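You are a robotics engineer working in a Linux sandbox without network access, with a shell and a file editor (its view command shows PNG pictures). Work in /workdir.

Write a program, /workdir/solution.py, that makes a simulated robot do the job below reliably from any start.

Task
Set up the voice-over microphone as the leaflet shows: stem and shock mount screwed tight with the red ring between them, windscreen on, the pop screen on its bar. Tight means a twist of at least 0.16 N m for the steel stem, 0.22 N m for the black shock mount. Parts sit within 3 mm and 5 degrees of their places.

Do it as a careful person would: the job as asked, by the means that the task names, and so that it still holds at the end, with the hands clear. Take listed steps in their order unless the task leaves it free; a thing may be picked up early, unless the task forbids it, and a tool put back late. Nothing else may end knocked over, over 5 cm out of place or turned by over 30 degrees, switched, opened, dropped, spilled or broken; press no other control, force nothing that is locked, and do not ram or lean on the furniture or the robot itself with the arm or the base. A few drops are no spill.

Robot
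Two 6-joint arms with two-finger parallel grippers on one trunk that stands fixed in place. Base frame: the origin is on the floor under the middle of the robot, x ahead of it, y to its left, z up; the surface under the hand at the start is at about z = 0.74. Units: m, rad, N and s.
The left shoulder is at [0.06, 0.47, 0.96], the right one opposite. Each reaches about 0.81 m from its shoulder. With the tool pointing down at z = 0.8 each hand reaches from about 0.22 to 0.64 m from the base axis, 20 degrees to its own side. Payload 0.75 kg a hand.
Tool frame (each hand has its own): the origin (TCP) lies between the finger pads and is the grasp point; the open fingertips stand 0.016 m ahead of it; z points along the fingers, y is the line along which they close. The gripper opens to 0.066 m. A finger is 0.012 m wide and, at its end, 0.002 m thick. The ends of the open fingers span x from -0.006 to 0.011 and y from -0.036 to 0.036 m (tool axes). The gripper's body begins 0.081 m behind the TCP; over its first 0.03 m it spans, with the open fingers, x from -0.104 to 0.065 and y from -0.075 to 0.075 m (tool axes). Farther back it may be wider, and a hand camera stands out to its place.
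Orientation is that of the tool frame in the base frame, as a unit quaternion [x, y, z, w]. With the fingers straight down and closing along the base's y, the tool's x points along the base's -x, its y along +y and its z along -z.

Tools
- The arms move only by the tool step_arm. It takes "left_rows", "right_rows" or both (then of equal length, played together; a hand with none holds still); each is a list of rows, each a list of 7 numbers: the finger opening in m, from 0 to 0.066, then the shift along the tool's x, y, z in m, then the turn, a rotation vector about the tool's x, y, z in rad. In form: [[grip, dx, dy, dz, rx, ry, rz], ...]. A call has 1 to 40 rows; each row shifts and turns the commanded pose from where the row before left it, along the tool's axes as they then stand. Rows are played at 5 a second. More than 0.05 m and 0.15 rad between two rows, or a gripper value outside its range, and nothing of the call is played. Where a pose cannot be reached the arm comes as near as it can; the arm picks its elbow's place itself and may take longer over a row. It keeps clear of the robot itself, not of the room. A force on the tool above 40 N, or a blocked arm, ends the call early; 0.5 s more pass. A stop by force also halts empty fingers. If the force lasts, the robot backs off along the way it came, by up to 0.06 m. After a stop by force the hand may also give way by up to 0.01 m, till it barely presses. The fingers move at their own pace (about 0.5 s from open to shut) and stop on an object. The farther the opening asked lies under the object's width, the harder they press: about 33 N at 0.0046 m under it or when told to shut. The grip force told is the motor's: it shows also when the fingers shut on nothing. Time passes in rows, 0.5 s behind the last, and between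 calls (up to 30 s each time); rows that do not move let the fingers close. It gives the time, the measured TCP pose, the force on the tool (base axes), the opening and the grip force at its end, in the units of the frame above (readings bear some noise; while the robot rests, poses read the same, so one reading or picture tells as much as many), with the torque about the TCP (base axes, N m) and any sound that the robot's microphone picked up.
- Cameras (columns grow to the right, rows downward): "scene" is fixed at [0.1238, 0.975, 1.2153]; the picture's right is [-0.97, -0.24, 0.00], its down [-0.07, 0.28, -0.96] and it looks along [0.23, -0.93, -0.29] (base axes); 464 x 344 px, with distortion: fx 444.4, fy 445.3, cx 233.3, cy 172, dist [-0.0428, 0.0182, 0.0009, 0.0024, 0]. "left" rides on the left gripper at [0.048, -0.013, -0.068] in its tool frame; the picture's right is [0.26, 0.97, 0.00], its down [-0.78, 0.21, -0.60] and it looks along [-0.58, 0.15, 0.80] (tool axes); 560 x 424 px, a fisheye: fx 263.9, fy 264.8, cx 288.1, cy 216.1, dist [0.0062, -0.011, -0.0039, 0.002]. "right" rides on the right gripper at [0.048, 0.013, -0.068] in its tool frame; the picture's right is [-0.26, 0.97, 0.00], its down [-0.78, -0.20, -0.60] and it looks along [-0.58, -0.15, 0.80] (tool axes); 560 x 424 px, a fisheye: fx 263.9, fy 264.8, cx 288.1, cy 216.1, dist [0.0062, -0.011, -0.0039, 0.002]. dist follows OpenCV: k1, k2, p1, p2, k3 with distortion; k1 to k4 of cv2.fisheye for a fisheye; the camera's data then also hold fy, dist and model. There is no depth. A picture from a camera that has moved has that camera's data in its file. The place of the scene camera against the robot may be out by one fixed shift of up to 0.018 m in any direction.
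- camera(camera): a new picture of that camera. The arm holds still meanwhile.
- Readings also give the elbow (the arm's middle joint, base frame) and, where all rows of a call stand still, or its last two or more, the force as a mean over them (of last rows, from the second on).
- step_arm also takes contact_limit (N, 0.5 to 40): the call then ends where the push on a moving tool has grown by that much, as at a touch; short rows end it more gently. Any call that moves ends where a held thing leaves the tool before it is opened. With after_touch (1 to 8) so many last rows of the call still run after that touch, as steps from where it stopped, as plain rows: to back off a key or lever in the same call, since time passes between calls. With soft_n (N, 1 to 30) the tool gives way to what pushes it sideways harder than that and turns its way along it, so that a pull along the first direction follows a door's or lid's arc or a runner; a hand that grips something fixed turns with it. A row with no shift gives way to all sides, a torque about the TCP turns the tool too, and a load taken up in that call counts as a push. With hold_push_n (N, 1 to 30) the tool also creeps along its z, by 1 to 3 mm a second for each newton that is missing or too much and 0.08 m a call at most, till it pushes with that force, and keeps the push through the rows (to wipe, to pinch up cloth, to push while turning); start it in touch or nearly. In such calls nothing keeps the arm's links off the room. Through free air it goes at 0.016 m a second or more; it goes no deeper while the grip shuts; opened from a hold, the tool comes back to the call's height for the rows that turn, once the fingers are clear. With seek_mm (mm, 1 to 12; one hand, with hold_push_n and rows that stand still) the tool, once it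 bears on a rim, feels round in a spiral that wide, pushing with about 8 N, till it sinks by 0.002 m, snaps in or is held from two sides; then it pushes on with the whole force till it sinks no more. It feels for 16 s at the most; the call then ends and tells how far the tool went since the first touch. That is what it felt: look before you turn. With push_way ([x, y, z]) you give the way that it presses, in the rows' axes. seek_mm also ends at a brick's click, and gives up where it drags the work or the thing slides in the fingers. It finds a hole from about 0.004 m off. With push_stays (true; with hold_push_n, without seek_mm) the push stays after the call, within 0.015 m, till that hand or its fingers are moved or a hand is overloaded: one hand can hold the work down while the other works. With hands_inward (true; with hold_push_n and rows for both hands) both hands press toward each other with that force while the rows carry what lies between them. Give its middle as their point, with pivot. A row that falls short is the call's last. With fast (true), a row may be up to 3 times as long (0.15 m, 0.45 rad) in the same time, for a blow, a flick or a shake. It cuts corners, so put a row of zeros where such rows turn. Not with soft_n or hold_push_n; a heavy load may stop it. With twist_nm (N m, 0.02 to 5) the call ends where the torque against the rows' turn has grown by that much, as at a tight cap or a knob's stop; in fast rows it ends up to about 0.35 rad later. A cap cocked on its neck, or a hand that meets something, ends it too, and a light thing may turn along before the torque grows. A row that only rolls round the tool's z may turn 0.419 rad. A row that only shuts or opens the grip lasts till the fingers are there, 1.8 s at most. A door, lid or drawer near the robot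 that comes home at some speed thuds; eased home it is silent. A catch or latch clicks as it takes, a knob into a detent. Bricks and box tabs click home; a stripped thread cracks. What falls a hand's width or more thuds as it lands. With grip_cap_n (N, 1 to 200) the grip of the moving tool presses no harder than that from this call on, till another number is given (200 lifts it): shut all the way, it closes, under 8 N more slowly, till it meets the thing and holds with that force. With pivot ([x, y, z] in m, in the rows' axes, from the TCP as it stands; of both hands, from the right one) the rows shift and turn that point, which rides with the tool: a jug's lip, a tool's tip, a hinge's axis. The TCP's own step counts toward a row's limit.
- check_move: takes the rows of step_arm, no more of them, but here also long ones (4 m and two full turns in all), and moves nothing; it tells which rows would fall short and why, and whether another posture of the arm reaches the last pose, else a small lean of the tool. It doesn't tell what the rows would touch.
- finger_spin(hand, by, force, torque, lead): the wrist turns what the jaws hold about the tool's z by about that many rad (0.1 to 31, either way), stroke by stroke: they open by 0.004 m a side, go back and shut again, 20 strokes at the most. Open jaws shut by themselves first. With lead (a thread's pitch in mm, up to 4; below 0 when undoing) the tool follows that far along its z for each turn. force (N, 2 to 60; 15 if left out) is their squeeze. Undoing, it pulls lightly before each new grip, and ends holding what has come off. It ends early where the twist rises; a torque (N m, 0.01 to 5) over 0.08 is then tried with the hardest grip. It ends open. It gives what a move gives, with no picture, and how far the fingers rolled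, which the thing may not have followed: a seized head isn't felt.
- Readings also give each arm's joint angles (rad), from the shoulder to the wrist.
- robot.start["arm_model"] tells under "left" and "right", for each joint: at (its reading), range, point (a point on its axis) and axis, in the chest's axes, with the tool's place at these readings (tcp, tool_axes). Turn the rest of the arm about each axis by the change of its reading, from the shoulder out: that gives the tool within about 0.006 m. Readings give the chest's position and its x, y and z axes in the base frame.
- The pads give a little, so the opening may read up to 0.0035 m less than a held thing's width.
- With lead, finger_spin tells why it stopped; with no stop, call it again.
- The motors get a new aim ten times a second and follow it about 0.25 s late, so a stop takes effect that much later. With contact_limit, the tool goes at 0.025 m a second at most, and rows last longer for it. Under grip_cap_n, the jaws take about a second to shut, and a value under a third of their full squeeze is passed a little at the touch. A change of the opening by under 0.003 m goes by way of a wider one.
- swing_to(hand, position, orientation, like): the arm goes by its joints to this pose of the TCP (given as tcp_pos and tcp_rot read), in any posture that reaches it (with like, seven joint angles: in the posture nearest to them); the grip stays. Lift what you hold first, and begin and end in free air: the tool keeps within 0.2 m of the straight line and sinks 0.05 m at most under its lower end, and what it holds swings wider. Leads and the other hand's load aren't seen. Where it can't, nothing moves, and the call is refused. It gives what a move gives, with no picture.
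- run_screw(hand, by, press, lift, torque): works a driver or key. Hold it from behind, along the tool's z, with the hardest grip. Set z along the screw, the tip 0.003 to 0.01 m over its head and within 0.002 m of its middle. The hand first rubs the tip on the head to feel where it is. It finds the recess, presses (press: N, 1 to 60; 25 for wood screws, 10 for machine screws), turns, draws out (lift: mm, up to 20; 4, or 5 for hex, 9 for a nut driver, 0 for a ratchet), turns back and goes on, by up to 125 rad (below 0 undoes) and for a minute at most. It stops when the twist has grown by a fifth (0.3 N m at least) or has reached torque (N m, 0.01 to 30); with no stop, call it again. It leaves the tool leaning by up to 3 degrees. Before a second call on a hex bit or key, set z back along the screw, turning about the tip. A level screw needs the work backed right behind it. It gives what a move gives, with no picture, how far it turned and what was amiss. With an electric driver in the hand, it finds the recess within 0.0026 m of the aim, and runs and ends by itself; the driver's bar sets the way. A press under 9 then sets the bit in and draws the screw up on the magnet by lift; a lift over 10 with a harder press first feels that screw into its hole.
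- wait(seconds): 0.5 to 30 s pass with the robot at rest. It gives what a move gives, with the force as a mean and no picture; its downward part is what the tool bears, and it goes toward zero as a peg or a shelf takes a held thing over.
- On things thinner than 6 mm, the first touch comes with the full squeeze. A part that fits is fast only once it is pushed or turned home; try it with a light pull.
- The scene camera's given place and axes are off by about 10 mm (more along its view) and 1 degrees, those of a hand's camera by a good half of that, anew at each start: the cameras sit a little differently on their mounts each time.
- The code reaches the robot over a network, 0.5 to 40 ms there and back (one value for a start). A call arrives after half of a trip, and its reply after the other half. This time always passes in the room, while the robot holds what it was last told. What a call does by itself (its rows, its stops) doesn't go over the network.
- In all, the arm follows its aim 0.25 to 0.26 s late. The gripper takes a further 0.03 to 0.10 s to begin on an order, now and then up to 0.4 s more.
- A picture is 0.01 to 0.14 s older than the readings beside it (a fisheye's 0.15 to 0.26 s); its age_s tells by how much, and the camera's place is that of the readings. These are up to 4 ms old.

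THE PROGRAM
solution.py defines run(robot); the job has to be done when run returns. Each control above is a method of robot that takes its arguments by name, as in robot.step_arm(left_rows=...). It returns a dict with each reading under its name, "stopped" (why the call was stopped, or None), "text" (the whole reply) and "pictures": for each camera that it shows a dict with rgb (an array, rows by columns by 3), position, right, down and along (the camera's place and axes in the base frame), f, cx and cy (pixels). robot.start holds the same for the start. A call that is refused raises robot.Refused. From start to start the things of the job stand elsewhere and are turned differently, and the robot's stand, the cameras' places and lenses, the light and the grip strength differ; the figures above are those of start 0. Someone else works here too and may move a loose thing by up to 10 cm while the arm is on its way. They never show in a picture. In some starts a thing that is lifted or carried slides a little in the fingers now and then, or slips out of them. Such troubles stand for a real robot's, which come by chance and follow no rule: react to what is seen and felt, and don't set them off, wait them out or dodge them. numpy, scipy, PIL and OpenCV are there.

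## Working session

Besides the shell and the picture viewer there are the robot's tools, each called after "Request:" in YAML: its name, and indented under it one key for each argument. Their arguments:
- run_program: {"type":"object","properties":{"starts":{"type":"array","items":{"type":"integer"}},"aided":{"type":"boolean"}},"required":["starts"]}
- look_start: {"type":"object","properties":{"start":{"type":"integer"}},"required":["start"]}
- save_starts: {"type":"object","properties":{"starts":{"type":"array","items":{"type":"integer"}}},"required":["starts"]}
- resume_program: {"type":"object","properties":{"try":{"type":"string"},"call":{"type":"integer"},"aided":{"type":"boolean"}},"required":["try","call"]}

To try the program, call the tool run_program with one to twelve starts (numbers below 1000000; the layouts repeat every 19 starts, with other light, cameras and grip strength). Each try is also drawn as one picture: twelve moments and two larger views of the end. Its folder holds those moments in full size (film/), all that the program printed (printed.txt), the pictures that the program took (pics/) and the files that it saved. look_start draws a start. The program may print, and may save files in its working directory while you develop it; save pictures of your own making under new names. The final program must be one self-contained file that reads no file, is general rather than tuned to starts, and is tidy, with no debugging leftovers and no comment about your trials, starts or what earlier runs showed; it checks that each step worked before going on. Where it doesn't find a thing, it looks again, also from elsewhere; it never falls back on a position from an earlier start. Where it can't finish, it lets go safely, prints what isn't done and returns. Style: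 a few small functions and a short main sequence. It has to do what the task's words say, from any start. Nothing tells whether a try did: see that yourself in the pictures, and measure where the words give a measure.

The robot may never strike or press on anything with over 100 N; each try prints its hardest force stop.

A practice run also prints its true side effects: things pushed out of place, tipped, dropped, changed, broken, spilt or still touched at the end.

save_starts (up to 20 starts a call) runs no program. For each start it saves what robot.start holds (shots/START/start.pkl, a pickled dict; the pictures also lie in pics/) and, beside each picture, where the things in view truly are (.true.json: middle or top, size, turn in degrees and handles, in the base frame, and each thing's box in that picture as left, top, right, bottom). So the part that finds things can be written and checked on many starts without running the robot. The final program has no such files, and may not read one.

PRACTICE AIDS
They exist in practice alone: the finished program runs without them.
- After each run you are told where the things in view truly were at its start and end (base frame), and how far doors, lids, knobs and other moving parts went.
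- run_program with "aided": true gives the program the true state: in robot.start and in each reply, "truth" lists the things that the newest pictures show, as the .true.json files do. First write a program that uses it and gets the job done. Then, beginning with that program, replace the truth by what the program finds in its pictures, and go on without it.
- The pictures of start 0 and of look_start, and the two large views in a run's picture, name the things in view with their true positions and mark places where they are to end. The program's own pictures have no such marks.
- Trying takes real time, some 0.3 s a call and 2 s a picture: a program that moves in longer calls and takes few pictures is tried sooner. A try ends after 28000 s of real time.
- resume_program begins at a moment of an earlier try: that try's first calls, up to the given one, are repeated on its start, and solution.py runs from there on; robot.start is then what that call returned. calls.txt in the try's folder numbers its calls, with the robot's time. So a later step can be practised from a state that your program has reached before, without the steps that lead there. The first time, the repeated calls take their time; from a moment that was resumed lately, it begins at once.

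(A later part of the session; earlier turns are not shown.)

```bash
cd /workdir && cat mk.sh && wc -l src/* dev/* && cat src/a_geom.py
```

```text
#!/bin/bash
# mk.sh [main file] : dev build with hooks
cd /workdir; cat src/[a-y]_*.py dev/common.py ${1:-src/z_main.py} dev/hooks.py > solution.py; python3 -m py_compile solution.py
   199 src/a_geom.py
   147 src/b_vision.py
   174 src/c_arm.py
    57 src/d_bench.py
   104 src/e_plan.py
   119 src/f_skills.py
    20 dev/arm1.py
    50 dev/base.py
    44 dev/common.py
     3 dev/d.sh
    12 dev/dims.py
    23 dev/fing1.py
    25 dev/fing2.py
    36 dev/fing3.py
    39 dev/hooks.py
    31 dev/kin.py
    11 dev/lag.py
    16 dev/lag2.py
    12 dev/lib.py
    81 dev/lib0.py
   184 dev/lib1.py
    11 dev/ov.py
    23 dev/plantest.py
    27 dev/show.py
     7 dev/survey.pkl
    53 dev/survey.py
    14 dev/survey2.pkl
    38 dev/survey2.py
    27 dev/t1.py
    72 dev/t2.py
    62 dev/t3.py
    14 dev/t4.py
    11 dev/t5.py
    20 dev/t6.py
   103 dev/vis.py
  1869 total
"""Assemble the voice-over microphone in the order of its leaflet.

All places are in the board's frame: its origin lies under the middle of the foot, on the
board's top. The hand cameras find that frame, and each part in it, by fitting the parts'
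outlines to the edges in their pictures. Each fit also corrects the arm's readings.
"""
import itertools
from dataclasses import dataclass

import cv2
import numpy as np
from scipy.spatial.transform import Rotation


class Failed(Exception):
    """A step did not work out."""


# ---------------------------------------------------------------- poses

def pose(R=np.eye(3), p=(0, 0, 0)):
    T = np.eye(4)
    T[:3, :3], T[:3, 3] = R, p
    return T


def shift(x=0.0, y=0.0, z=0.0):
    return pose(p=(x, y, z))


def turn(axis, angle):
    i, j = {"x": (1, 2), "y": (2, 0), "z": (0, 1)}[axis]
    T = np.eye(4)
    T[i, i] = T[j, j] = np.cos(angle)
    T[j, i], T[i, j] = np.sin(angle), -np.sin(angle)
    return T


def twist(v):
    return pose(cv2.Rodrigues(np.array(v[3:], float))[0], v[:3])


def untwist(T):
    return np.r_[T[:3, 3], Rotation.from_matrix(T[:3, :3]).as_rotvec()]


def inv(T):
    return pose(T[:3, :3].T, -T[:3, :3].T @ T[:3, 3])


def at(T, points):
    """Points carried by a pose, or by each of a stack of poses."""
    return np.asarray(points) @ np.swapaxes(T[..., :3, :3], -1, -2) + T[..., None, :3, 3]


def length(v):
    return np.linalg.norm(v, axis=-1)


def unit(v):
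    return v / (length(v)[..., None] + 1e-12)


def lean(T):
    """Degrees between a pose's z and the vertical."""
    return np.degrees(np.arccos(np.clip(T[2, 2], -1, 1)))


def grid(*axes):
    return np.array(list(itertools.product(*axes)))


# ---------------------------------------------------------------- shapes

def segment(a, b, gap):
    """Rows of point and direction along a straight edge."""
    a, b = np.array(a, float), np.array(b, float)
    n = max(2, int(length(b - a) / gap))
    return np.c_[a + np.outer((np.arange(n) + 0.7) / (n + 0.4), b - a), np.tile(unit(b - a), (n, 1))]


class Solid:
    """A block (two widths) or a rod (one) between two heights, given in mm.

    `marks` names the edges that show: t for top, b for bottom, s for sides. A hole has only
    its rim and hides nothing.
    """

    def __init__(self, width, z0, z1, marks="tbs", T=np.eye(4), gap=2.0, hole=False):
        self.round = np.isscalar(width)
        self.lo = np.r_[-np.ones(2) * width / 2, z0] / 1000
        self.hi = np.r_[np.ones(2) * width / 2, z1] / 1000
        self.marks, self.T, self.gap, self.hole = marks, T, gap / 1000, hole

    def moved(self, T):
        other = object.__new__(Solid)
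        other.__dict__.update(self.__dict__, T=T @ self.T)
        return other

    def edges(self, eye):
        eye, r = at(inv(self.T), eye)[0], self.hi[0]
        levels = [z for z, mark in ((self.lo[2], "b"), (self.hi[2], "t")) if mark in self.marks]
        if self.round:
            a = np.arange(0, 2 * np.pi, self.gap / r)
            c, s = np.cos(a), np.sin(a)
            rows = [np.c_[r * c, r * s, z + 0 * a, -s, c, 0 * a] for z in levels]
            a = np.arctan2(eye[1], eye[0]) + np.array([-1, 1]) * np.arccos(r / max(r, length(eye[:2])))
            corners = r * np.c_[np.cos(a), np.sin(a)]
        else:
            corners = self.hi[:2] * [[1, 1], [-1, 1], [-1, -1], [1, -1]]
            rows = [segment([*corners[i - 1], z], [*corners[i], z], self.gap) for z in levels for i in range(4)]
        if "s" in self.marks:
            rows += [segment([*c, self.lo[2]], [*c, self.hi[2]], max(self.gap, (self.hi - self.lo)[2] / 18)) for c in corners]
        E = np.vstack(rows + [np.zeros((0, 6))])
        return np.c_[at(self.T, E[:, :3]), E[:, 3:] @ self.T[:3, :3].T]

    def hides(self, eye, points, grow):
        eye = at(inv(self.T), eye)[0]
        d = at(inv(self.T), points) - eye + 1e-12
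        a, b = (self.lo - grow - eye) / d, (self.hi + grow - eye) / d
        enter, leave = np.minimum(a, b).max(1), np.maximum(a, b).min(1)
        if self.round:
            A, B = (d[:, :2] ** 2).sum(1), d[:, :2] @ eye[:2]
            root = np.sqrt(np.maximum(B * B - A * (eye[:2] @ eye[:2] - (self.hi[0] + grow) ** 2), 0))
            enter, leave = np.maximum(enter, (-B - root) / A), np.minimum(leave, (-B + root) / A)
        return (np.maximum(enter, 0) < np.minimum(leave, 1)) & (not self.hole)

    def distance(self, points):
        p = at(inv(self.T), points)
        d = np.maximum(self.lo - p, p - self.hi)
        if self.round:
            d = np.c_[length(p[:, :2]) - self.hi[0], d[:, 2]]
        return length(np.maximum(d, 0)) + np.minimum(d.max(1), 0)


def placed(shape, T):
    return [solid.moved(T) for solid in shape]


def outline(solids, eye, blockers=()):
    """The edges of the solids that can be seen from the eye."""
    E = np.vstack([solid.edges(eye) for solid in solids])
    for group, grow in ((solids, -5e-5), (blockers, 1.5e-3)):
        for solid in group:
            E = E[~solid.hides(eye, E[:, :3], grow)]
    return E


STUD, SOCKET = shift(0.030), shift(-0.042)
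MIC_HOLDER, BAR_HOLDER = shift(0.060, -0.115), shift(-0.070, -0.110)
BOARD = Solid((238.6, 499.6), -9, 0, "t", gap=6)
HOLDERS = [Solid((25.7, 31.7), 0, 21.5, T=BAR_HOLDER, gap=4), Solid(47.6, 0, 15.7, T=MIC_HOLDER, gap=4)]
FOOT = [Solid((139.4, 109.4), 0, 19.5, gap=3), Solid(8, 19.5, 30, "", STUD),
        Solid((17.4, 23.4), 19.5, 27.4, T=SOCKET), Solid((7.2, 13.1), 27, 27.5, "t", SOCKET, hole=True)]
LEAFLET = Solid((100, 1000), -20, 280, T=shift(0.135) @ turn("y", 0.26) @ shift(0.05))
ROBOT_STAND = Solid((380, 1400), 0, 830)


@dataclass(eq=False)
class Part:
    """A part of the kit. Its frame lies in the middle of its underside."""
    name: str
    shape: list
    colour: str
    width: float            # between the fingers
    height: float           # at which the fingers take it
    seat: np.ndarray        # where it is to end
    depth: float            # how far it slides down to its seat
    thread: float = 0.0     # how much of that depth is screwed
    round: bool = True
    place: np.ndarray = None
    seated: bool = False

    @property
    def solids(self):
        return [] if self.place is None else placed(self.shape, self.place)


def kit():
    """The parts in the leaflet's order."""
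    disc = shift(z=0.070) @ turn("y", np.pi / 2)
    return [
        Part("stem", [Solid(24.8, 0, 60), Solid(7.6, 60, 80.5, "ts")],
             "wood", 0.025, 0.036, STUD @ shift(z=0.020), 0.010, thread=0.0045),
        Part("ring", [Solid(37.8, 0, 12), Solid(8.9, 11, 12.1, "t", hole=True)],
             "red", 0.038, 0.012, STUD @ shift(z=0.080), 0.021),
        Part("shock mount", [Solid(24.8, 0, 18, "bs"), Solid(40, 18, 42), Solid(59.8, 30, 42, gap=2.5),
                             Solid(32.7, 41, 42.1, "t", hole=True)],
             "dark", 0.060, 0.040, STUD @ shift(z=0.092), 0.009, thread=0.0045),
        Part("microphone", [Solid(31.9, 0, 85.5), Solid(31.7, 85.5, 125, "s"), Solid(26, 125, 130, "")],
             "any", 0.032, 0.062, STUD @ shift(z=0.112), 0.022),
        Part("windscreen", [Solid(49.6, 0, 44, "bs"), Solid(44, 44, 53, ""), Solid(30, 53, 58, "")],
             "blue", 0.050, 0.028, STUD @ shift(z=0.206), 0.036),
        Part("bar", [Solid((5.6, 11.6), 0, 149.7, gap=1)],
             "any", 0.012, 0.082, SOCKET @ shift(z=0.008), 0.020, round=False),
        Part("pop screen", [Solid((15.4, 21.4), 0, 28, "bs"), Solid(87.7, -6, 6, T=disc, gap=3)],
             "dark", 0.016, 0.020, SOCKET @ shift(z=0.138), 0.020, round=False)]
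```

```bash
cd /workdir && cat src/b_vision.py src/c_arm.py
```

```text
# ---------------------------------------------------------------- pictures

# One finger in the tool's frame, in mm from its pad: sharp edges, and slices (x0, x1, y0, y1, z).
FINGER_EDGES = np.array([[[-2.65, 0.0, 16.4], [-23.9, 5.87, -42.0]], [[-2.0, -0.2, 16.6], [7.2, 0.06, 17.2]],
                         [[7.37, 2.64, 16.16], [16.39, 21.71, -28.47]]]) / 1000
FINGER_SLICES = np.array([[-3, 8, -0.5, 2.5, 17.5], [-21, 18, 4, 24, -33], [-26, 26, 5, 32, -45],
                          [-25, 25, 5, 35, -58], [-17, 22, 5, 45, -85]]) / 1000


class View:
    """One picture of a hand's fisheye camera."""

    def __init__(self, picture):
        rgb = picture["rgb"].astype(np.float32)
        self.rgb = rgb * np.float32(190 / max(np.percentile(rgb.mean(2), 95), 40))
        self.focal = np.array([picture["f"], picture["fy"]])
        self.centre = np.array([picture["cx"], picture["cy"]])
        self.dist = picture["dist"]
        axes = Rotation.from_matrix(np.c_[picture["right"], picture["down"], picture["along"]])
        self.told = pose(axes.as_matrix(), picture["position"])
        self.free = np.zeros(rgb.shape[:2], np.uint8)
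        cv2.circle(self.free, tuple(int(c) for c in self.centre), int(1.03 * self.focal[0]), 1, -1)
        cv2.rectangle(self.free, (0, 0), (rgb.shape[1] - 1, rgb.shape[0] - 1), 0, 6)

    def project(self, X):
        r = np.hypot(X[..., 0], X[..., 1]) + 1e-12
        a = np.arctan2(r, X[..., 2])
        bent = a * np.polyval([*self.dist[::-1], 1], np.minimum(a, 1.25) ** 2)
        return X[..., :2] * (bent / r)[..., None] * self.focal + self.centre

    def mask_fingers(self, mount, width):
        for side, i in itertools.product((1, -1), range(len(FINGER_SLICES) - 1)):
            corners = np.vstack([grid(s[:2], side * (s[2:4] + width / 2), s[4:]) for s in FINGER_SLICES[i:i + 2]])
            points = (corners[:, None] + corners).reshape(-1, 3) / 2
            hull = cv2.convexHull(self.project(at(inv(mount), points)).astype(np.int32))
            cv2.fillConvexPoly(self.free, hull, 0)
            cv2.polylines(self.free, [hull], True, 0, 5)

    def lookup(self, image, px):
        ij = np.clip(px + 0.5, 0, np.array(image.shape[1::-1]) - 1).astype(int)
        return image[ij[..., 1], ij[..., 0]]

    def trace(self, T, E):
        """Where edge points show in the picture, and the edge's normal there."""
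        px = self.project(at(T, E[:, :3]))
        return px, unit(self.project(at(T, E[:, :3] + 1e-4 * E[:, 3:])) - px)[..., ::-1] * [1, -1]

    def steps(self, px, normal, span):
        """Offsets and weights of the clearest colour steps along each normal."""
        s = np.arange(-span - 1, span + 1.01, 0.5)
        profile = 0
        for along in (-1.2, 0, 1.2):
            xy = (px + along * normal[:, ::-1] * [-1, 1])[:, None] + s[:, None] * normal[:, None]
            profile = profile + cv2.remap(self.rgb, xy.astype(np.float32), None, cv2.INTER_CUBIC) / 3
        change = profile[:, 2:] - profile[:, :-2]
        g = np.sqrt(change.mean(2) ** 2 + 4 * change.var(2))
        a, b, c = g[:, :-2], g[:, 1:-1], g[:, 2:]
        offset = s[2:-2] + np.clip(0.25 * (a - c) / np.minimum(a - 2 * b + c, -1e-6), -0.5, 0.5)
        strength = ((b >= a) & (b > c)) * np.maximum(b - 2.5, 0)
        best = np.argsort(-strength, axis=1)[:, :int(2 + span / 6)]
        return np.take_along_axis(offset, best, 1), np.take_along_axis(strength / (strength + 5), best, 1)

    def tint(self, name):
        """How strongly each pixel has a kind of colour, from 0 to 1."""
        r, g, b = np.moveaxis(cv2.GaussianBlur(self.rgb, (0, 0), 0.8), 2, 0)
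        total = r + g + b + 30
        value = {"wood": lambda: ((r - b) / total - 0.04) * 12, "red": lambda: ((r - g) / total - 0.12) * 8,
                 "blue": lambda: ((b - r) / total - 0.08) * 8, "dark": lambda: (360 - total) / 160,
                 "any": lambda: np.log(total / 40) / 3}[name]()
        return np.clip(value, 0, 1)


def scan(view, image, E, poses, width, full):
    """For each candidate pose, the share of the edges across which the image changes by `full`."""
    scores = []
    for chunk in np.array_split(poses, 1 + len(poses) * len(E) // 200000):
        px, normal = view.trace(chunk, E)
        change = abs(view.lookup(image, px + width * normal) - view.lookup(image, px - width * normal))
        seen = view.lookup(view.free, px)
        scores.append((np.minimum(change / full, 1) * seen).sum(1) / (seen.sum(1) + 0.25 * len(E)))
    return np.concatenate(scores)


class Fit:
    """Lays an outline on a picture's edges.

    The outline's pose in the camera is `guess @ twist(spread @ u)`, with u held near zero by
    a unit normal prior. `edges(eye)` gives the outline as seen from a point. `share` tells how
    much of it lies on edges in the end, and `info` how firmly the picture fixes u.
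    """
    NOISE = 1.0

    def __init__(self, view, edges, guess, spread):
        self.view, self.edges, self.guess, self.spread = view, edges, guess, spread
        self.u = np.zeros(spread.shape[1])
        self.share, self.score, self.count, self.info = 0.0, 0.0, 0, np.zeros((len(self.u),) * 2)
        for width in (1.0, 0.25, 0, 0):
            self.improve(width)
        self.change = twist(spread @ self.u)

    def improve(self, width):
        view, k = self.view, len(self.u)
        T = self.guess @ twist(self.spread @ self.u)
        E = self.edges(inv(T)[:3, 3])
        E = E[view.lookup(view.free, view.project(at(T, E[:, :3]))) > 0]
        if len(E) < 12:
            return
        px, normal = view.trace(T, E)
        nudged = np.array([self.guess @ twist(self.spread @ (self.u + 1e-3 * e)) for e in np.eye(k)])
        J = ((view.project(at(nudged, E[:, :3])) - px) * normal).sum(2).T * 1e3
        span = np.clip(np.ceil(2.5 * width * np.percentile(length(J), 90)), 2, 36)
        offsets, weights = view.steps(px, normal, span)
        du = np.random.default_rng(0).normal(size=(80 if span > 3 else 1, k)) * width
        du[0] = 0
        for scale in np.geomspace(max(span / 4, 1), 0.6, 9):
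            moved = du @ J.T
            fits = weights / (1 + ((offsets - moved[..., None]) / scale) ** 2) ** 1.5
            w = fits.max(2)
            aim = offsets[np.arange(len(E)), fits.argmax(2)]
            info = (w[:, None] * J.T) @ J / self.NOISE ** 2
            du = np.linalg.solve(info + np.eye(k), ((w * aim) @ J / self.NOISE ** 2 - self.u)[..., None])[..., 0]
        scores = w.sum(1) - 0.5 * length(self.u + du) ** 2
        best = scores.argmax()
        self.u, self.info, self.score, self.count = self.u + du[best], info[best], scores[best], len(E)
        self.share = np.mean(((abs(offsets - moved[best, :, None]) < 1.1) & (weights > 0.2)).any(1))


def finger_outline(width):
    return np.vstack([segment(*((edge + [0, width / 2, 0]) * [1, side, 1]), 0.0012)
                      for edge in FINGER_EDGES for side in (1, -1)])


def find_mount(views, widths, told):
    """The camera's true pose on the hand, from where the fingers show in its pictures."""
    across, along = np.linspace(-0.015, 0.015, 25), np.linspace(-0.027, 0.027, 28)
    poses = np.array([shift(*v) @ inv(told) for v in grid(across, across, along)])
    score = sum(scan(view, view.tint("dark"), finger_outline(width)[::3], poses, 4, 0.5)
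                for view, width in zip(views, widths))
    guess, spread = poses[score.argmax()], np.diag([0.002] * 3 + [0.012] * 3)
    fits = [Fit(view, lambda eye, w=width: finger_outline(w), guess, spread) for view, width in zip(views, widths)]
    fits = [fit for fit in fits if fit.share > 0.55]
    if not fits:
        raise Failed("the fingers are not recognised in the hand's camera")
    u = np.linalg.solve(np.eye(6) + sum(f.info for f in fits), sum((f.info + np.eye(6)) @ f.u for f in fits))
    return inv(guess @ twist(spread @ u))


# ---------------------------------------------------------------- arms

OPEN = 0.066
PAD, PINCH = shift(0.003, 0, 0.010), shift(0.005, 0, 0.015)
UPPER, CRANK, FORE, HAND = 0.3, 0.05955, 0.3, 0.1998
BOARD_TOP = 0.749


class Chain:
    """The six joints of one arm."""

    def __init__(self, start, side):
        self.sign = start["arm_model"][side]["axis"][0][2]
        self.shoulder = np.add(start["chest position"], start["arm_model"][side]["point"][1])

    def links(self, q):
        steps = [shift(*self.shoulder) @ turn("z", self.sign * q[0]), turn("y", q[1]),
                 shift(CRANK, 0, UPPER) @ turn("y", q[2]), shift(z=FORE) @ turn("z", self.sign * q[3]),
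                 turn("y", q[4]), shift(z=HAND) @ turn("z", self.sign * q[5])]
        return list(itertools.accumulate(steps, np.matmul))

    def forward(self, q):
        return self.links(q)[-1]

    def inverse(self, T):
        w, upper = T[:3, 3] - HAND * T[:3, 2] - self.shoulder, np.hypot(UPPER, CRANK)
        d = min(length(w), upper + FORE - 1e-4)
        heading, pitch = np.arctan2(w[1], w[0]), np.arctan2(length(w[:2]), w[2])
        a = pitch - np.arccos((upper ** 2 + d * d - FORE ** 2) / (2 * upper * d)) - np.arctan2(CRANK, UPPER)
        b = pitch + np.arccos((FORE ** 2 + d * d - upper ** 2) / (2 * FORE * d))
        M = (turn("z", heading) @ turn("y", b)).T @ T
        return np.array([self.sign * heading, a, b - a, self.sign * np.arctan2(M[1, 2], M[0, 2]),
                         np.arccos(np.clip(M[2, 2], -1, 1)), self.sign * np.arctan2(M[2, 1], -M[2, 0])])


def loads(q):
    """How strongly the arm's weight bears on shoulder, elbow and wrist."""
    upper, fore, hand = np.sin([q[1] + 0.2, q[1] + q[2], q[1] + q[2] + q[4] * np.cos(q[3])])
    return np.array([upper + fore / 2, fore + hand / 3, hand])


class Calibration:
    """A Kalman filter for where the fingers truly are against the foot at given joint readings.

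    Its state: the board's place and heading (4), the foot's shift on it (3), joint offsets (6),
    the sag of three joints (3), the fingers' offset on the wrist (6), and a remainder (6) that
    holds only near the last picture's place.
    """
    SPREAD = np.r_[0.02, 0.02, 0.004, 0.05, 0.0005, 0.0005, 0.004, [0.025] * 6, [0.006] * 3,
                   [0.001] * 3, [0.007] * 3, [0.0007] * 3, [0.002] * 3]

    def __init__(self, chain, x, y, heading):
        self.chain, self.last = chain, np.zeros(6)
        self.state = np.r_[x, y, BOARD_TOP, heading, np.zeros(24)]
        self.cov = np.diag(self.SPREAD ** 2)

    def terms(self, q, s):
        foot = shift(*s[:3]) @ turn("z", s[3]) @ shift(*s[4:6]) @ turn("z", s[6])
        return foot, s[7:13] + np.insert(s[13:16] * loads(q), [0, 2, 3], 0), twist(s[16:22] + s[22:])

    @property
    def base(self):
        """The robot's base frame as seen from the foot."""
        return inv(self.terms(self.last, self.state)[0])

    def tool(self, q, state=None):
        foot, offsets, fingers = self.terms(q, self.state if state is None else state)
        return inv(foot) @ self.chain.forward(q + offsets) @ fingers

    def joints(self, T):
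        foot, offsets, fingers = self.terms(self.last, self.state)
        q = self.chain.inverse(foot @ T @ inv(fingers))
        return q - self.terms(q - offsets, self.state)[1]

    def doubt_foot(self):
        self.cov[4:7, 4:7] += np.diag(self.SPREAD[4:7] ** 2)

    def arrive(self, q):
        keep = np.exp(-0.02 - length((q - self.last) * [4, 4, 3, 1, 1, 1]))
        fade = np.r_[np.ones(22), np.full(6, keep)]
        self.state, self.last = self.state * fade, q
        self.cov = self.cov * np.outer(fade, fade) + np.diag(self.SPREAD ** 2 * (1 - fade ** 2))

    def correct(self, mount, view, edges, on_foot):
        """Fits outlines that stand on the foot or on the board, and learns from it if they fit."""
        used = np.r_[np.ones(4), np.full(3, on_foot), np.ones(21)]
        camera, *nudged = (self.tool(self.last, used * (self.state + 1e-5 * e)) @ mount for e in np.eye(29, 28, -1))
        A = np.array([untwist(camera @ inv(T)) for T in nudged]).T * 1e5
        spread = np.linalg.cholesky(A @ self.cov @ A.T)
        fit = Fit(view, edges, inv(camera), spread)
        if fit.share < 0.55 or fit.count < 20:
            return False
        gain = self.cov @ A.T @ np.linalg.inv(spread).T
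        self.state = self.state + gain @ fit.u
        self.cov = self.cov - gain @ (np.eye(6) - np.linalg.inv(np.eye(6) + fit.info)) @ gain.T
        return True


def between(A, B, step, angle):
    """Evenly spaced poses on the straight way from A to B, without A."""
    d = untwist(inv(A) @ B)
    n = int(max(length(d[:3]) / step, length(d[3:]) / angle)) + 1
    return [A @ twist(d * (i + 1) / n) for i in range(n)]


class Hand:
    """One arm with its gripper and camera. It may carry a `load`, whose pose in the tool is `hold`."""

    def __init__(self, robot, side):
        self.robot, self.side, self.chain = robot, side, Chain(robot.start, side)
        self.outward = np.sign(self.chain.shoulder[1])
        self.read(robot.start)
        self.aim, self.grip, self.way = self.reading, OPEN, np.zeros(6)
        self.mount = inv(self.reading) @ View(robot.start["pictures"][side]).told
        self.calibration = Calibration(self.chain, 0, 0, 0)
        self.load = self.hold = None

    def read(self, reply):
        side = self.side
        self.reply, self.width = reply, reply[side + "_width"]
        self.reading = pose(Rotation.from_quat(reply[side + "_tcp_rot"]).as_matrix(), reply[side + "_tcp_pos"])
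        self.q = self.chain.inverse(self.reading)

    @property
    def tool(self):
        return self.calibration.tool(self.q)

    def swing(self, aim):
        turned = Rotation.from_matrix(aim[:3, :3]).as_quat()
        self.read(self.robot.swing_to(hand=self.side, position=aim[:3, 3].tolist(), orientation=turned.tolist()))
        self.aim = aim

    def play(self, aims, **options):
        """Sends the commanded pose through these poses of the base frame; False if it was stopped."""
        aims = [T for A, B in zip([self.aim] + aims, aims) for T in between(A, B, 0.048, 0.145)]
        for i in range(0, len(aims), 40):
            part = [self.aim] + aims[i:i + 40]
            rows = [[self.grip, *untwist(inv(A) @ B).tolist()] for A, B in zip(part, part[1:])]
            self.read(self.robot.step_arm(**{self.side + "_rows": rows}, **options))
            self.aim = self.reading if "commanded pose" in self.reply["text"] else part[-1]
            if self.reply["stopped"]:
                return False
        return True

    def lead(self, q):
        """How far the joints' commands must lie beyond q, against their sag and their friction."""
        shoulder, elbow, wrist = loads(q)
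        sag = np.array([0, 4 + 13 * shoulder, 2 + 8 * elbow + 5 * wrist, 0, 2 * wrist, 0])
        friction = np.array([2.7, 2 + 11.3 * shoulder, 8.3, 3.5, 4, 3.3])
        return (self.way * friction - sag) / 1000

    def move(self, *poses, step=0.025, angle=0.11, learn=0.0, **options):
        """Moves straight through the poses, and learns a share of what the joints then lack."""
        path = [T for A, B in zip((self.tool,) + poses, poses) for T in between(A, B, step, angle)]
        aims, q = [], self.q
        for T in path:
            last, q = q, self.calibration.joints(T)
            self.way = np.clip(self.way + (q - last) / 0.0005, -1, 1)
            aims.append(self.chain.forward(q + self.lead(q)))
        arrived = self.play(aims, **options)
        if arrived and learn:
            learn = max(learn, 1 - 0.0012 / (length((self.tool - poses[-1])[:3, 3]) + 1e-6))
            self.aim = self.chain.forward(q + self.lead(q) + learn * (self.q - q))
        return arrived

    def set_grip(self, width, **options):
        self.grip = min(width, OPEN)
        self.play([self.aim], **options)

    def picture(self):
        self.read(self.robot.wait(seconds=0.5))
        return View(self.robot.camera(camera=self.side)["pictures"][self.side])
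```

```bash
cd /workdir && cat src/d_bench.py src/e_plan.py src/f_skills.py
```

```text
# ---------------------------------------------------------------- what is where

def stance(heading, tilt):
    """The tool pointing down, then leant forward by `tilt` toward `heading` (degrees)."""
    return turn("z", np.radians(heading)) @ turn("y", np.radians(180 - tilt))


def find_board(hand, view):
    """The board's rough place and heading in the base frame."""
    guesses = grid(np.arange(0.26, 0.64, 0.008), np.arange(-0.26, 0.2, 0.008), np.radians(np.arange(-18, 19, 3)))
    camera = inv(hand.reading @ hand.mount)
    poses = np.array([camera @ shift(x, y, BOARD_TOP) @ turn("z", a) for x, y, a in guesses])
    E = outline([BOARD, FOOT[0]], np.array([0, 0, 1.0]))[::5]
    return guesses[scan(view, view.tint("wood"), E, poses, 9, 0.7).argmax()]


class Bench:
    """The two hands and what they know about the parts."""

    def __init__(self, robot):
        self.hands = [Hand(robot, "left"), Hand(robot, "right")]
        self.parts = kit()

    def solids(self, *without):
        return FOOT + HOLDERS + [s for part in self.parts if part not in without for s in part.solids]

    def look(self, hand):
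        """Takes a picture, places the hand by the firm things in it, and the load in the hand."""
        view, load = hand.picture(), hand.load
        view.mask_fingers(hand.mount, hand.width)
        if load:
            load.place = hand.tool @ hand.hold
        firm = FOOT + [s for part in self.parts if part.seated and part.thread for s in part.solids]
        rest = [s for part in self.parts if not (part.seated and part.thread) for s in part.solids]
        correct = hand.calibration.correct
        hand.calibration.arrive(hand.q)
        view.placed = correct(hand.mount, view, lambda eye: outline([BOARD] + HOLDERS, eye, firm + rest), False)
        view.placed |= correct(hand.mount, view, lambda eye: outline(firm, eye, HOLDERS + rest), True)
        view.camera = hand.tool @ hand.mount
        if load:
            creep, slip = (self.fit(view, load, hand.tool @ hand.hold, spread, hand.tool @ PINCH) for spread in
                           ([0.0003] * 3 + [0.004, 0.007, 0.004], [0.003, 0.0004, 0.003, 0.012, 0.07, 0.012]))
            fit = slip if slip.share > 0.55 and slip.score > creep.score + 5 else creep
            dbg('  fit hold', round(creep.score, 1), round(slip.score, 1), mm(creep.place), mm(slip.place))
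            load.place, hand.hold = fit.place, inv(hand.tool) @ fit.place
        return view

    def fit(self, view, part, place, spread, frame=None):
        """Fits a part near a place, from which it may be off by `spread` in the axes of `frame`."""
        frame = place if frame is None else frame
        shape, others = placed(part.shape, inv(frame) @ place), placed(self.solids(part), inv(frame))
        fit = Fit(view, lambda eye: outline(shape, eye, others), inv(view.camera) @ frame,
                  np.diag(spread)[:, np.array(spread) > 0])
        fit.place = frame @ fit.change @ inv(frame) @ place
        return fit


# ---------------------------------------------------------------- ways

# The gripper behind its fingers, as balls (x, y, z, radius) in the tool's frame.
BODY = np.array([[55, 13, -78, 20], [55, -13, -78, 20], [-85, 0, -117, 32], [-45, 0, -125, 25],
                 *([0, y, -97, 23] for y in range(-54, 55, 18)), *([0, 0, z, 40] for z in range(-210, -129, 27))]) / 1000
HEADINGS, TILTS = range(-135, 136, 15), range(0, 61, 10)


def fingers(width):
    """Both fingers as balls."""
    balls = []
    for z in np.r_[0.015, 0.010, 0.004, np.arange(-0.004, -0.08, -0.011)]:
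        x0, x1, y0, y1 = (np.interp(-z, -FINGER_SLICES[:, 4], c) for c in FINGER_SLICES.T[:4])
        r, y = (y1 - y0) / 2, (y0 + y1 + width) / 2
        balls.append(grid(np.linspace(x0 + r, x1 - r, 3), [y, -y], [z], [r]))
    return np.vstack(balls)


def clearance(poses, balls, solids):
    points, radii = at(np.array(poses), balls[:, :3]).reshape(-1, 3), np.tile(balls[:, 3], len(poses))
    return min((solid.distance(points) - radii).min() for solid in solids)


def squeeze(room, wanted):
    """A cost that is nil with the wanted room and grows steeply toward none."""
    return np.sum(np.maximum(wanted / np.maximum(room, wanted / 1000) - 1, 0))


def strain(hand, T):
    """How near a pose brings the arm to being stretched, to a straight wrist or to a joint's end."""
    q = hand.calibration.joints(T)
    return squeeze(np.r_[q[2] - 0.5, 3 - q[2], 2.95 - abs(q[[3, 5]]), q[4] - 0.12, 2.15 - q[4]], 0.4) + abs(q[5]) / 4


def crowding(bench, hand, poses, width, part):
    """How near the hand comes to things in these poses, where it is to handle a part."""
    others = bench.solids(part) + [LEAFLET, ROBOT_STAND.moved(hand.calibration.base)]
    return (squeeze(clearance(poses, BODY, others + part.solids + [BOARD]), 0.02)
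            + squeeze(clearance(poses, fingers(width), others), 0.008))


def grasp(part, heading, tilt, height=None):
    """The tool's pose in a part's frame."""
    return shift(z=height or part.height) @ stance(heading, tilt) @ inv(PAD)


def opening(part):
    return min(part.width + 0.02, OPEN)


def behind(T):
    """The pose from which the open hand goes in to a grasp, and to which it withdraws."""
    return shift(z=0.015) @ T @ shift(z=-0.025)


def grasp_cost(bench, hand, part, place, heading, tilt):
    T = place @ grasp(part, heading, tilt)
    cost = max(strain(hand, T), strain(hand, shift(z=0.07) @ T)) + tilt / 60
    if cost < 100:
        known, part.place = part.place, place
        cost += crowding(bench, hand, [T] + [shift(z=0.025 * i) @ behind(T) for i in range(7)], opening(part), part)
        part.place = known
    return cost


def plan_grasp(bench, part):
    """The hand for a part, its tilt, and its headings on the part where it lies and on its seat."""
    options = []
    for hand, tilt in itertools.product(bench.hands, TILTS):
        headings = HEADINGS if part.round else (-90, 90) if part.name == "pop screen" else (-90, 0, 90)
        take, put = ({h: grasp_cost(bench, hand, part, place, h, tilt) for h in headings}
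                     for place in (part.place, part.seat))
        options += [(take[a] + put[b] + abs(a - b) / 200, hand, tilt, a, b)
                    for a in headings for b in headings if part.round or a == b]
    cost, *plan = min(options, key=lambda option: option[0])
    dbg('plan', part.name, round(cost, 2), plan[0].side, plan[1:])
    if cost > 100:
        raise Failed(f"no hand can get at the {part.name}")
    return plan


def travel(bench, hand, goal):
    """Goes up, across at the least height that is clear, and down to the goal."""
    start, balls = hand.tool, np.vstack([BODY, fingers(hand.width)])
    if hand.load:
        corners = np.vstack([s.edges(np.ones(3))[::4, :3] for s in placed(hand.load.shape, hand.hold)])
        balls = np.vstack([balls, np.c_[corners, np.zeros(len(corners))]])
    solids, ways = bench.solids(hand.load) + [BOARD, LEAFLET], []
    for level in min(start[2, 3], goal[2, 3]) + np.arange(0, 0.36, 0.02):
        A, B = (shift(z=max(level - T[2, 3], 0)) @ T for T in (start, goal))
        a, b = hand.calibration.joints(A), hand.calibration.joints(B)
        n = int(max(length((B - A)[:3, 3]) / 0.024, abs(b - a).max() / 0.1)) + 2
        way = [pose(hand.calibration.tool(q)[:3, :3], p)
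               for q, p in zip(np.linspace(a, b, n), np.linspace(A[:3, 3], B[:3, 3], n))]
        cost = squeeze(clearance(way, balls, solids), 0.025) + max(strain(hand, T) for T in way) / 20
        ways.append((cost + 3 * level, way))
        if cost == 0:
            break
    cost, way = min(ways, key=lambda option: option[0])
    dbg('travel', hand.side, round(cost, 2), mm(way[0])[:3], mm(way[-1])[:3], mm(goal)[:3])
    if cost > 10 or not hand.move(*way, goal, learn=0.4):
        raise Failed(f"the {hand.side} hand's way is blocked")


# ---------------------------------------------------------------- skills

def resting(hand):
    """Where a hand waits, in the base frame."""
    return shift(0.36, 0.45 * hand.outward, 1.08) @ stance(-15 * hand.outward, 0)


def park(bench, hand):
    if length((hand.reading - resting(hand))[:3, 3]) > 0.06:
        travel(bench, hand, hand.calibration.base @ resting(hand))


def bring(bench, hand, goal):
    """Sends the other hand aside and this one to the goal."""
    park(bench, next(other for other in bench.hands if other is not hand))
    travel(bench, hand, goal)


def wake(bench, hand):
    """Finds a hand's camera on its fingers, and the board under the hand."""
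    hand.move(shift(0.38, 0.14 * hand.outward - 0.04, 0.28) @ stance(-25 * hand.outward, -5), learn=0.3)
    views, widths = [], []
    for width in (0.045, OPEN):
        hand.set_grip(width)
        views.append(hand.picture())
        widths.append(hand.width)
    hand.mount = find_mount(views, widths, hand.mount)
    views[1].mask_fingers(hand.mount, hand.width)
    hand.calibration = Calibration(hand.chain, *find_board(hand, views[1]))
    if not bench.look(hand).placed:
        raise Failed("the parts board is not found")


def home_in(hand, via, goal, tolerance, tip=np.eye(4), tries=6):
    """Repeats the same short way to the goal until the tip comes to rest within the tolerance."""
    for _ in range(tries):
        hand.move(via, goal, step=0.007, learn=0.55)
        miss = ((hand.tool - goal) @ tip)[:3, 3]
        dbg('home', (miss * 1e3).round(1), np.degrees(untwist(hand.tool @ inv(goal))[3:]).round(1))
        if length(miss * [1, 1, 0.6]) < tolerance:
            return True
    return False


def pick(bench, hand, part, heading, tilt):
    hold = grasp(part, heading, tilt)
    hand.grip = opening(part)
    bring(bench, hand, shift(z=0.03) @ behind(part.place @ hold))
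    part.place = bench.fit(bench.look(hand), part, part.place, [0.002, 0.002, 0, 0, 0, 0]).place
    home_in(hand, behind(part.place @ hold), part.place @ hold, 0.0015)
    part.place = bench.fit(bench.look(hand), part, part.place, [0.001, 0.001, 0, 0, 0, 0]).place
    st(hand, 'at', part)
    hand.set_grip(0)
    hand.load, hand.hold = part, inv(hand.tool) @ part.place
    bench.look(hand); st(hand, 'shut', part)
    hand.move(shift(z=0.04) @ hand.tool, step=0.006, learn=0.7)
    bench.look(hand); st(hand, 'lifted', part)


def over(hand, heading, rise, aside=(0, 0), cant=(0, 0)):
    """The tool's pose that holds its load so far above its seat, upright or with its top canted aside."""
    T = inv(hand.hold)
    spin = np.radians(heading) - np.arctan2(-T[0, 1], T[1, 1]) if hand.load.round else 0
    return hand.load.seat @ twist([*aside, rise, -cant[1], cant[0], 0]) @ turn("z", spin) @ T


def rise(hand):
    return (hand.tool @ hand.hold)[2, 3] - hand.load.seat[2, 3]


def enter(hand, heading, aside, tilt=0.07):
    """Lowers the load on its seat's mouth and slides it lightly across; True if it sank in.

    A part with square edges is canted, so that one corner finds the opening first.
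    """
    part, way = hand.load, np.array([1, -hand.outward]) * (not hand.load.round)
    cant = way * (tilt if part.name == "bar" else -tilt)
    start = aside - 0.0015 * way
    home_in(hand, *(over(hand, heading, part.depth + z, start, cant) for z in (0.02, 0.004)), 0.0015, hand.hold, 3)
    for slide in (-0.0015, -0.001, 0, 0.001, 0.0015, 0):
        hand.move(over(hand, heading, min(rise(hand), part.depth + 0.001) - 0.003, aside + slide * way, cant), step=0.0025)
        dbg('  slide', mm(inv(part.seat) @ shift(z=-part.depth) @ hand.tool @ hand.hold)[:3], hand.reply[hand.side + '_force'])
        if rise(hand) < part.depth - 0.0035:
            return True
    return False


def feed(hand, heading, until=-1):
    """Lowers the load step by step until it bears."""
    reach = 0.004
    while reach < 0.007 and rise(hand) > until:
        before = rise(hand)
        hand.move(over(hand, heading, before - reach), step=0.003, angle=0.03)
        dbg('  feed', mm(inv(hand.load.seat) @ hand.tool @ hand.hold)[:3], hand.reply[hand.side + '_force'])
        reach = 0.004 if rise(hand) < before - 0.0015 else reach + 0.002


def release(bench, hand):
    part, hand.load = hand.load, None
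    hand.move(hand.tool)
    hand.set_grip(opening(part))
    hand.move(behind(hand.tool), step=0.008)
    part.place = bench.fit(bench.look(hand), part, part.place, [0.002, 0.002, 0.003, 0.03, 0.03, 0]).place
    st(hand, 'released', part)


def plan_strokes(bench, part, height):
    """The hand, its tilt, and the headings between which it turns a part clockwise."""
    options = []
    for hand, tilt in itertools.product(bench.hands, TILTS):
        poses = {h: part.seat @ grasp(part, h, tilt, height) for h in HEADINGS}
        costs = [strain(hand, T) + crowding(bench, hand, [T, behind(T)], opening(part), part) for T in poses.values()]
        options += [(max(costs[i:j + 1]) + tilt / 60 + 8 / (j - i), hand, [poses[h] for h in HEADINGS[i:j + 1]][::-1])
                    for j in range(len(costs)) for i in range(max(j - 10, 0), j)]
    cost, hand, arc = min(options, key=lambda option: option[0])
    dbg('strokes', round(cost, 2), hand.side, len(arc), 180 - lean(arc[0]), mm(arc[0]))
    return hand, arc
```

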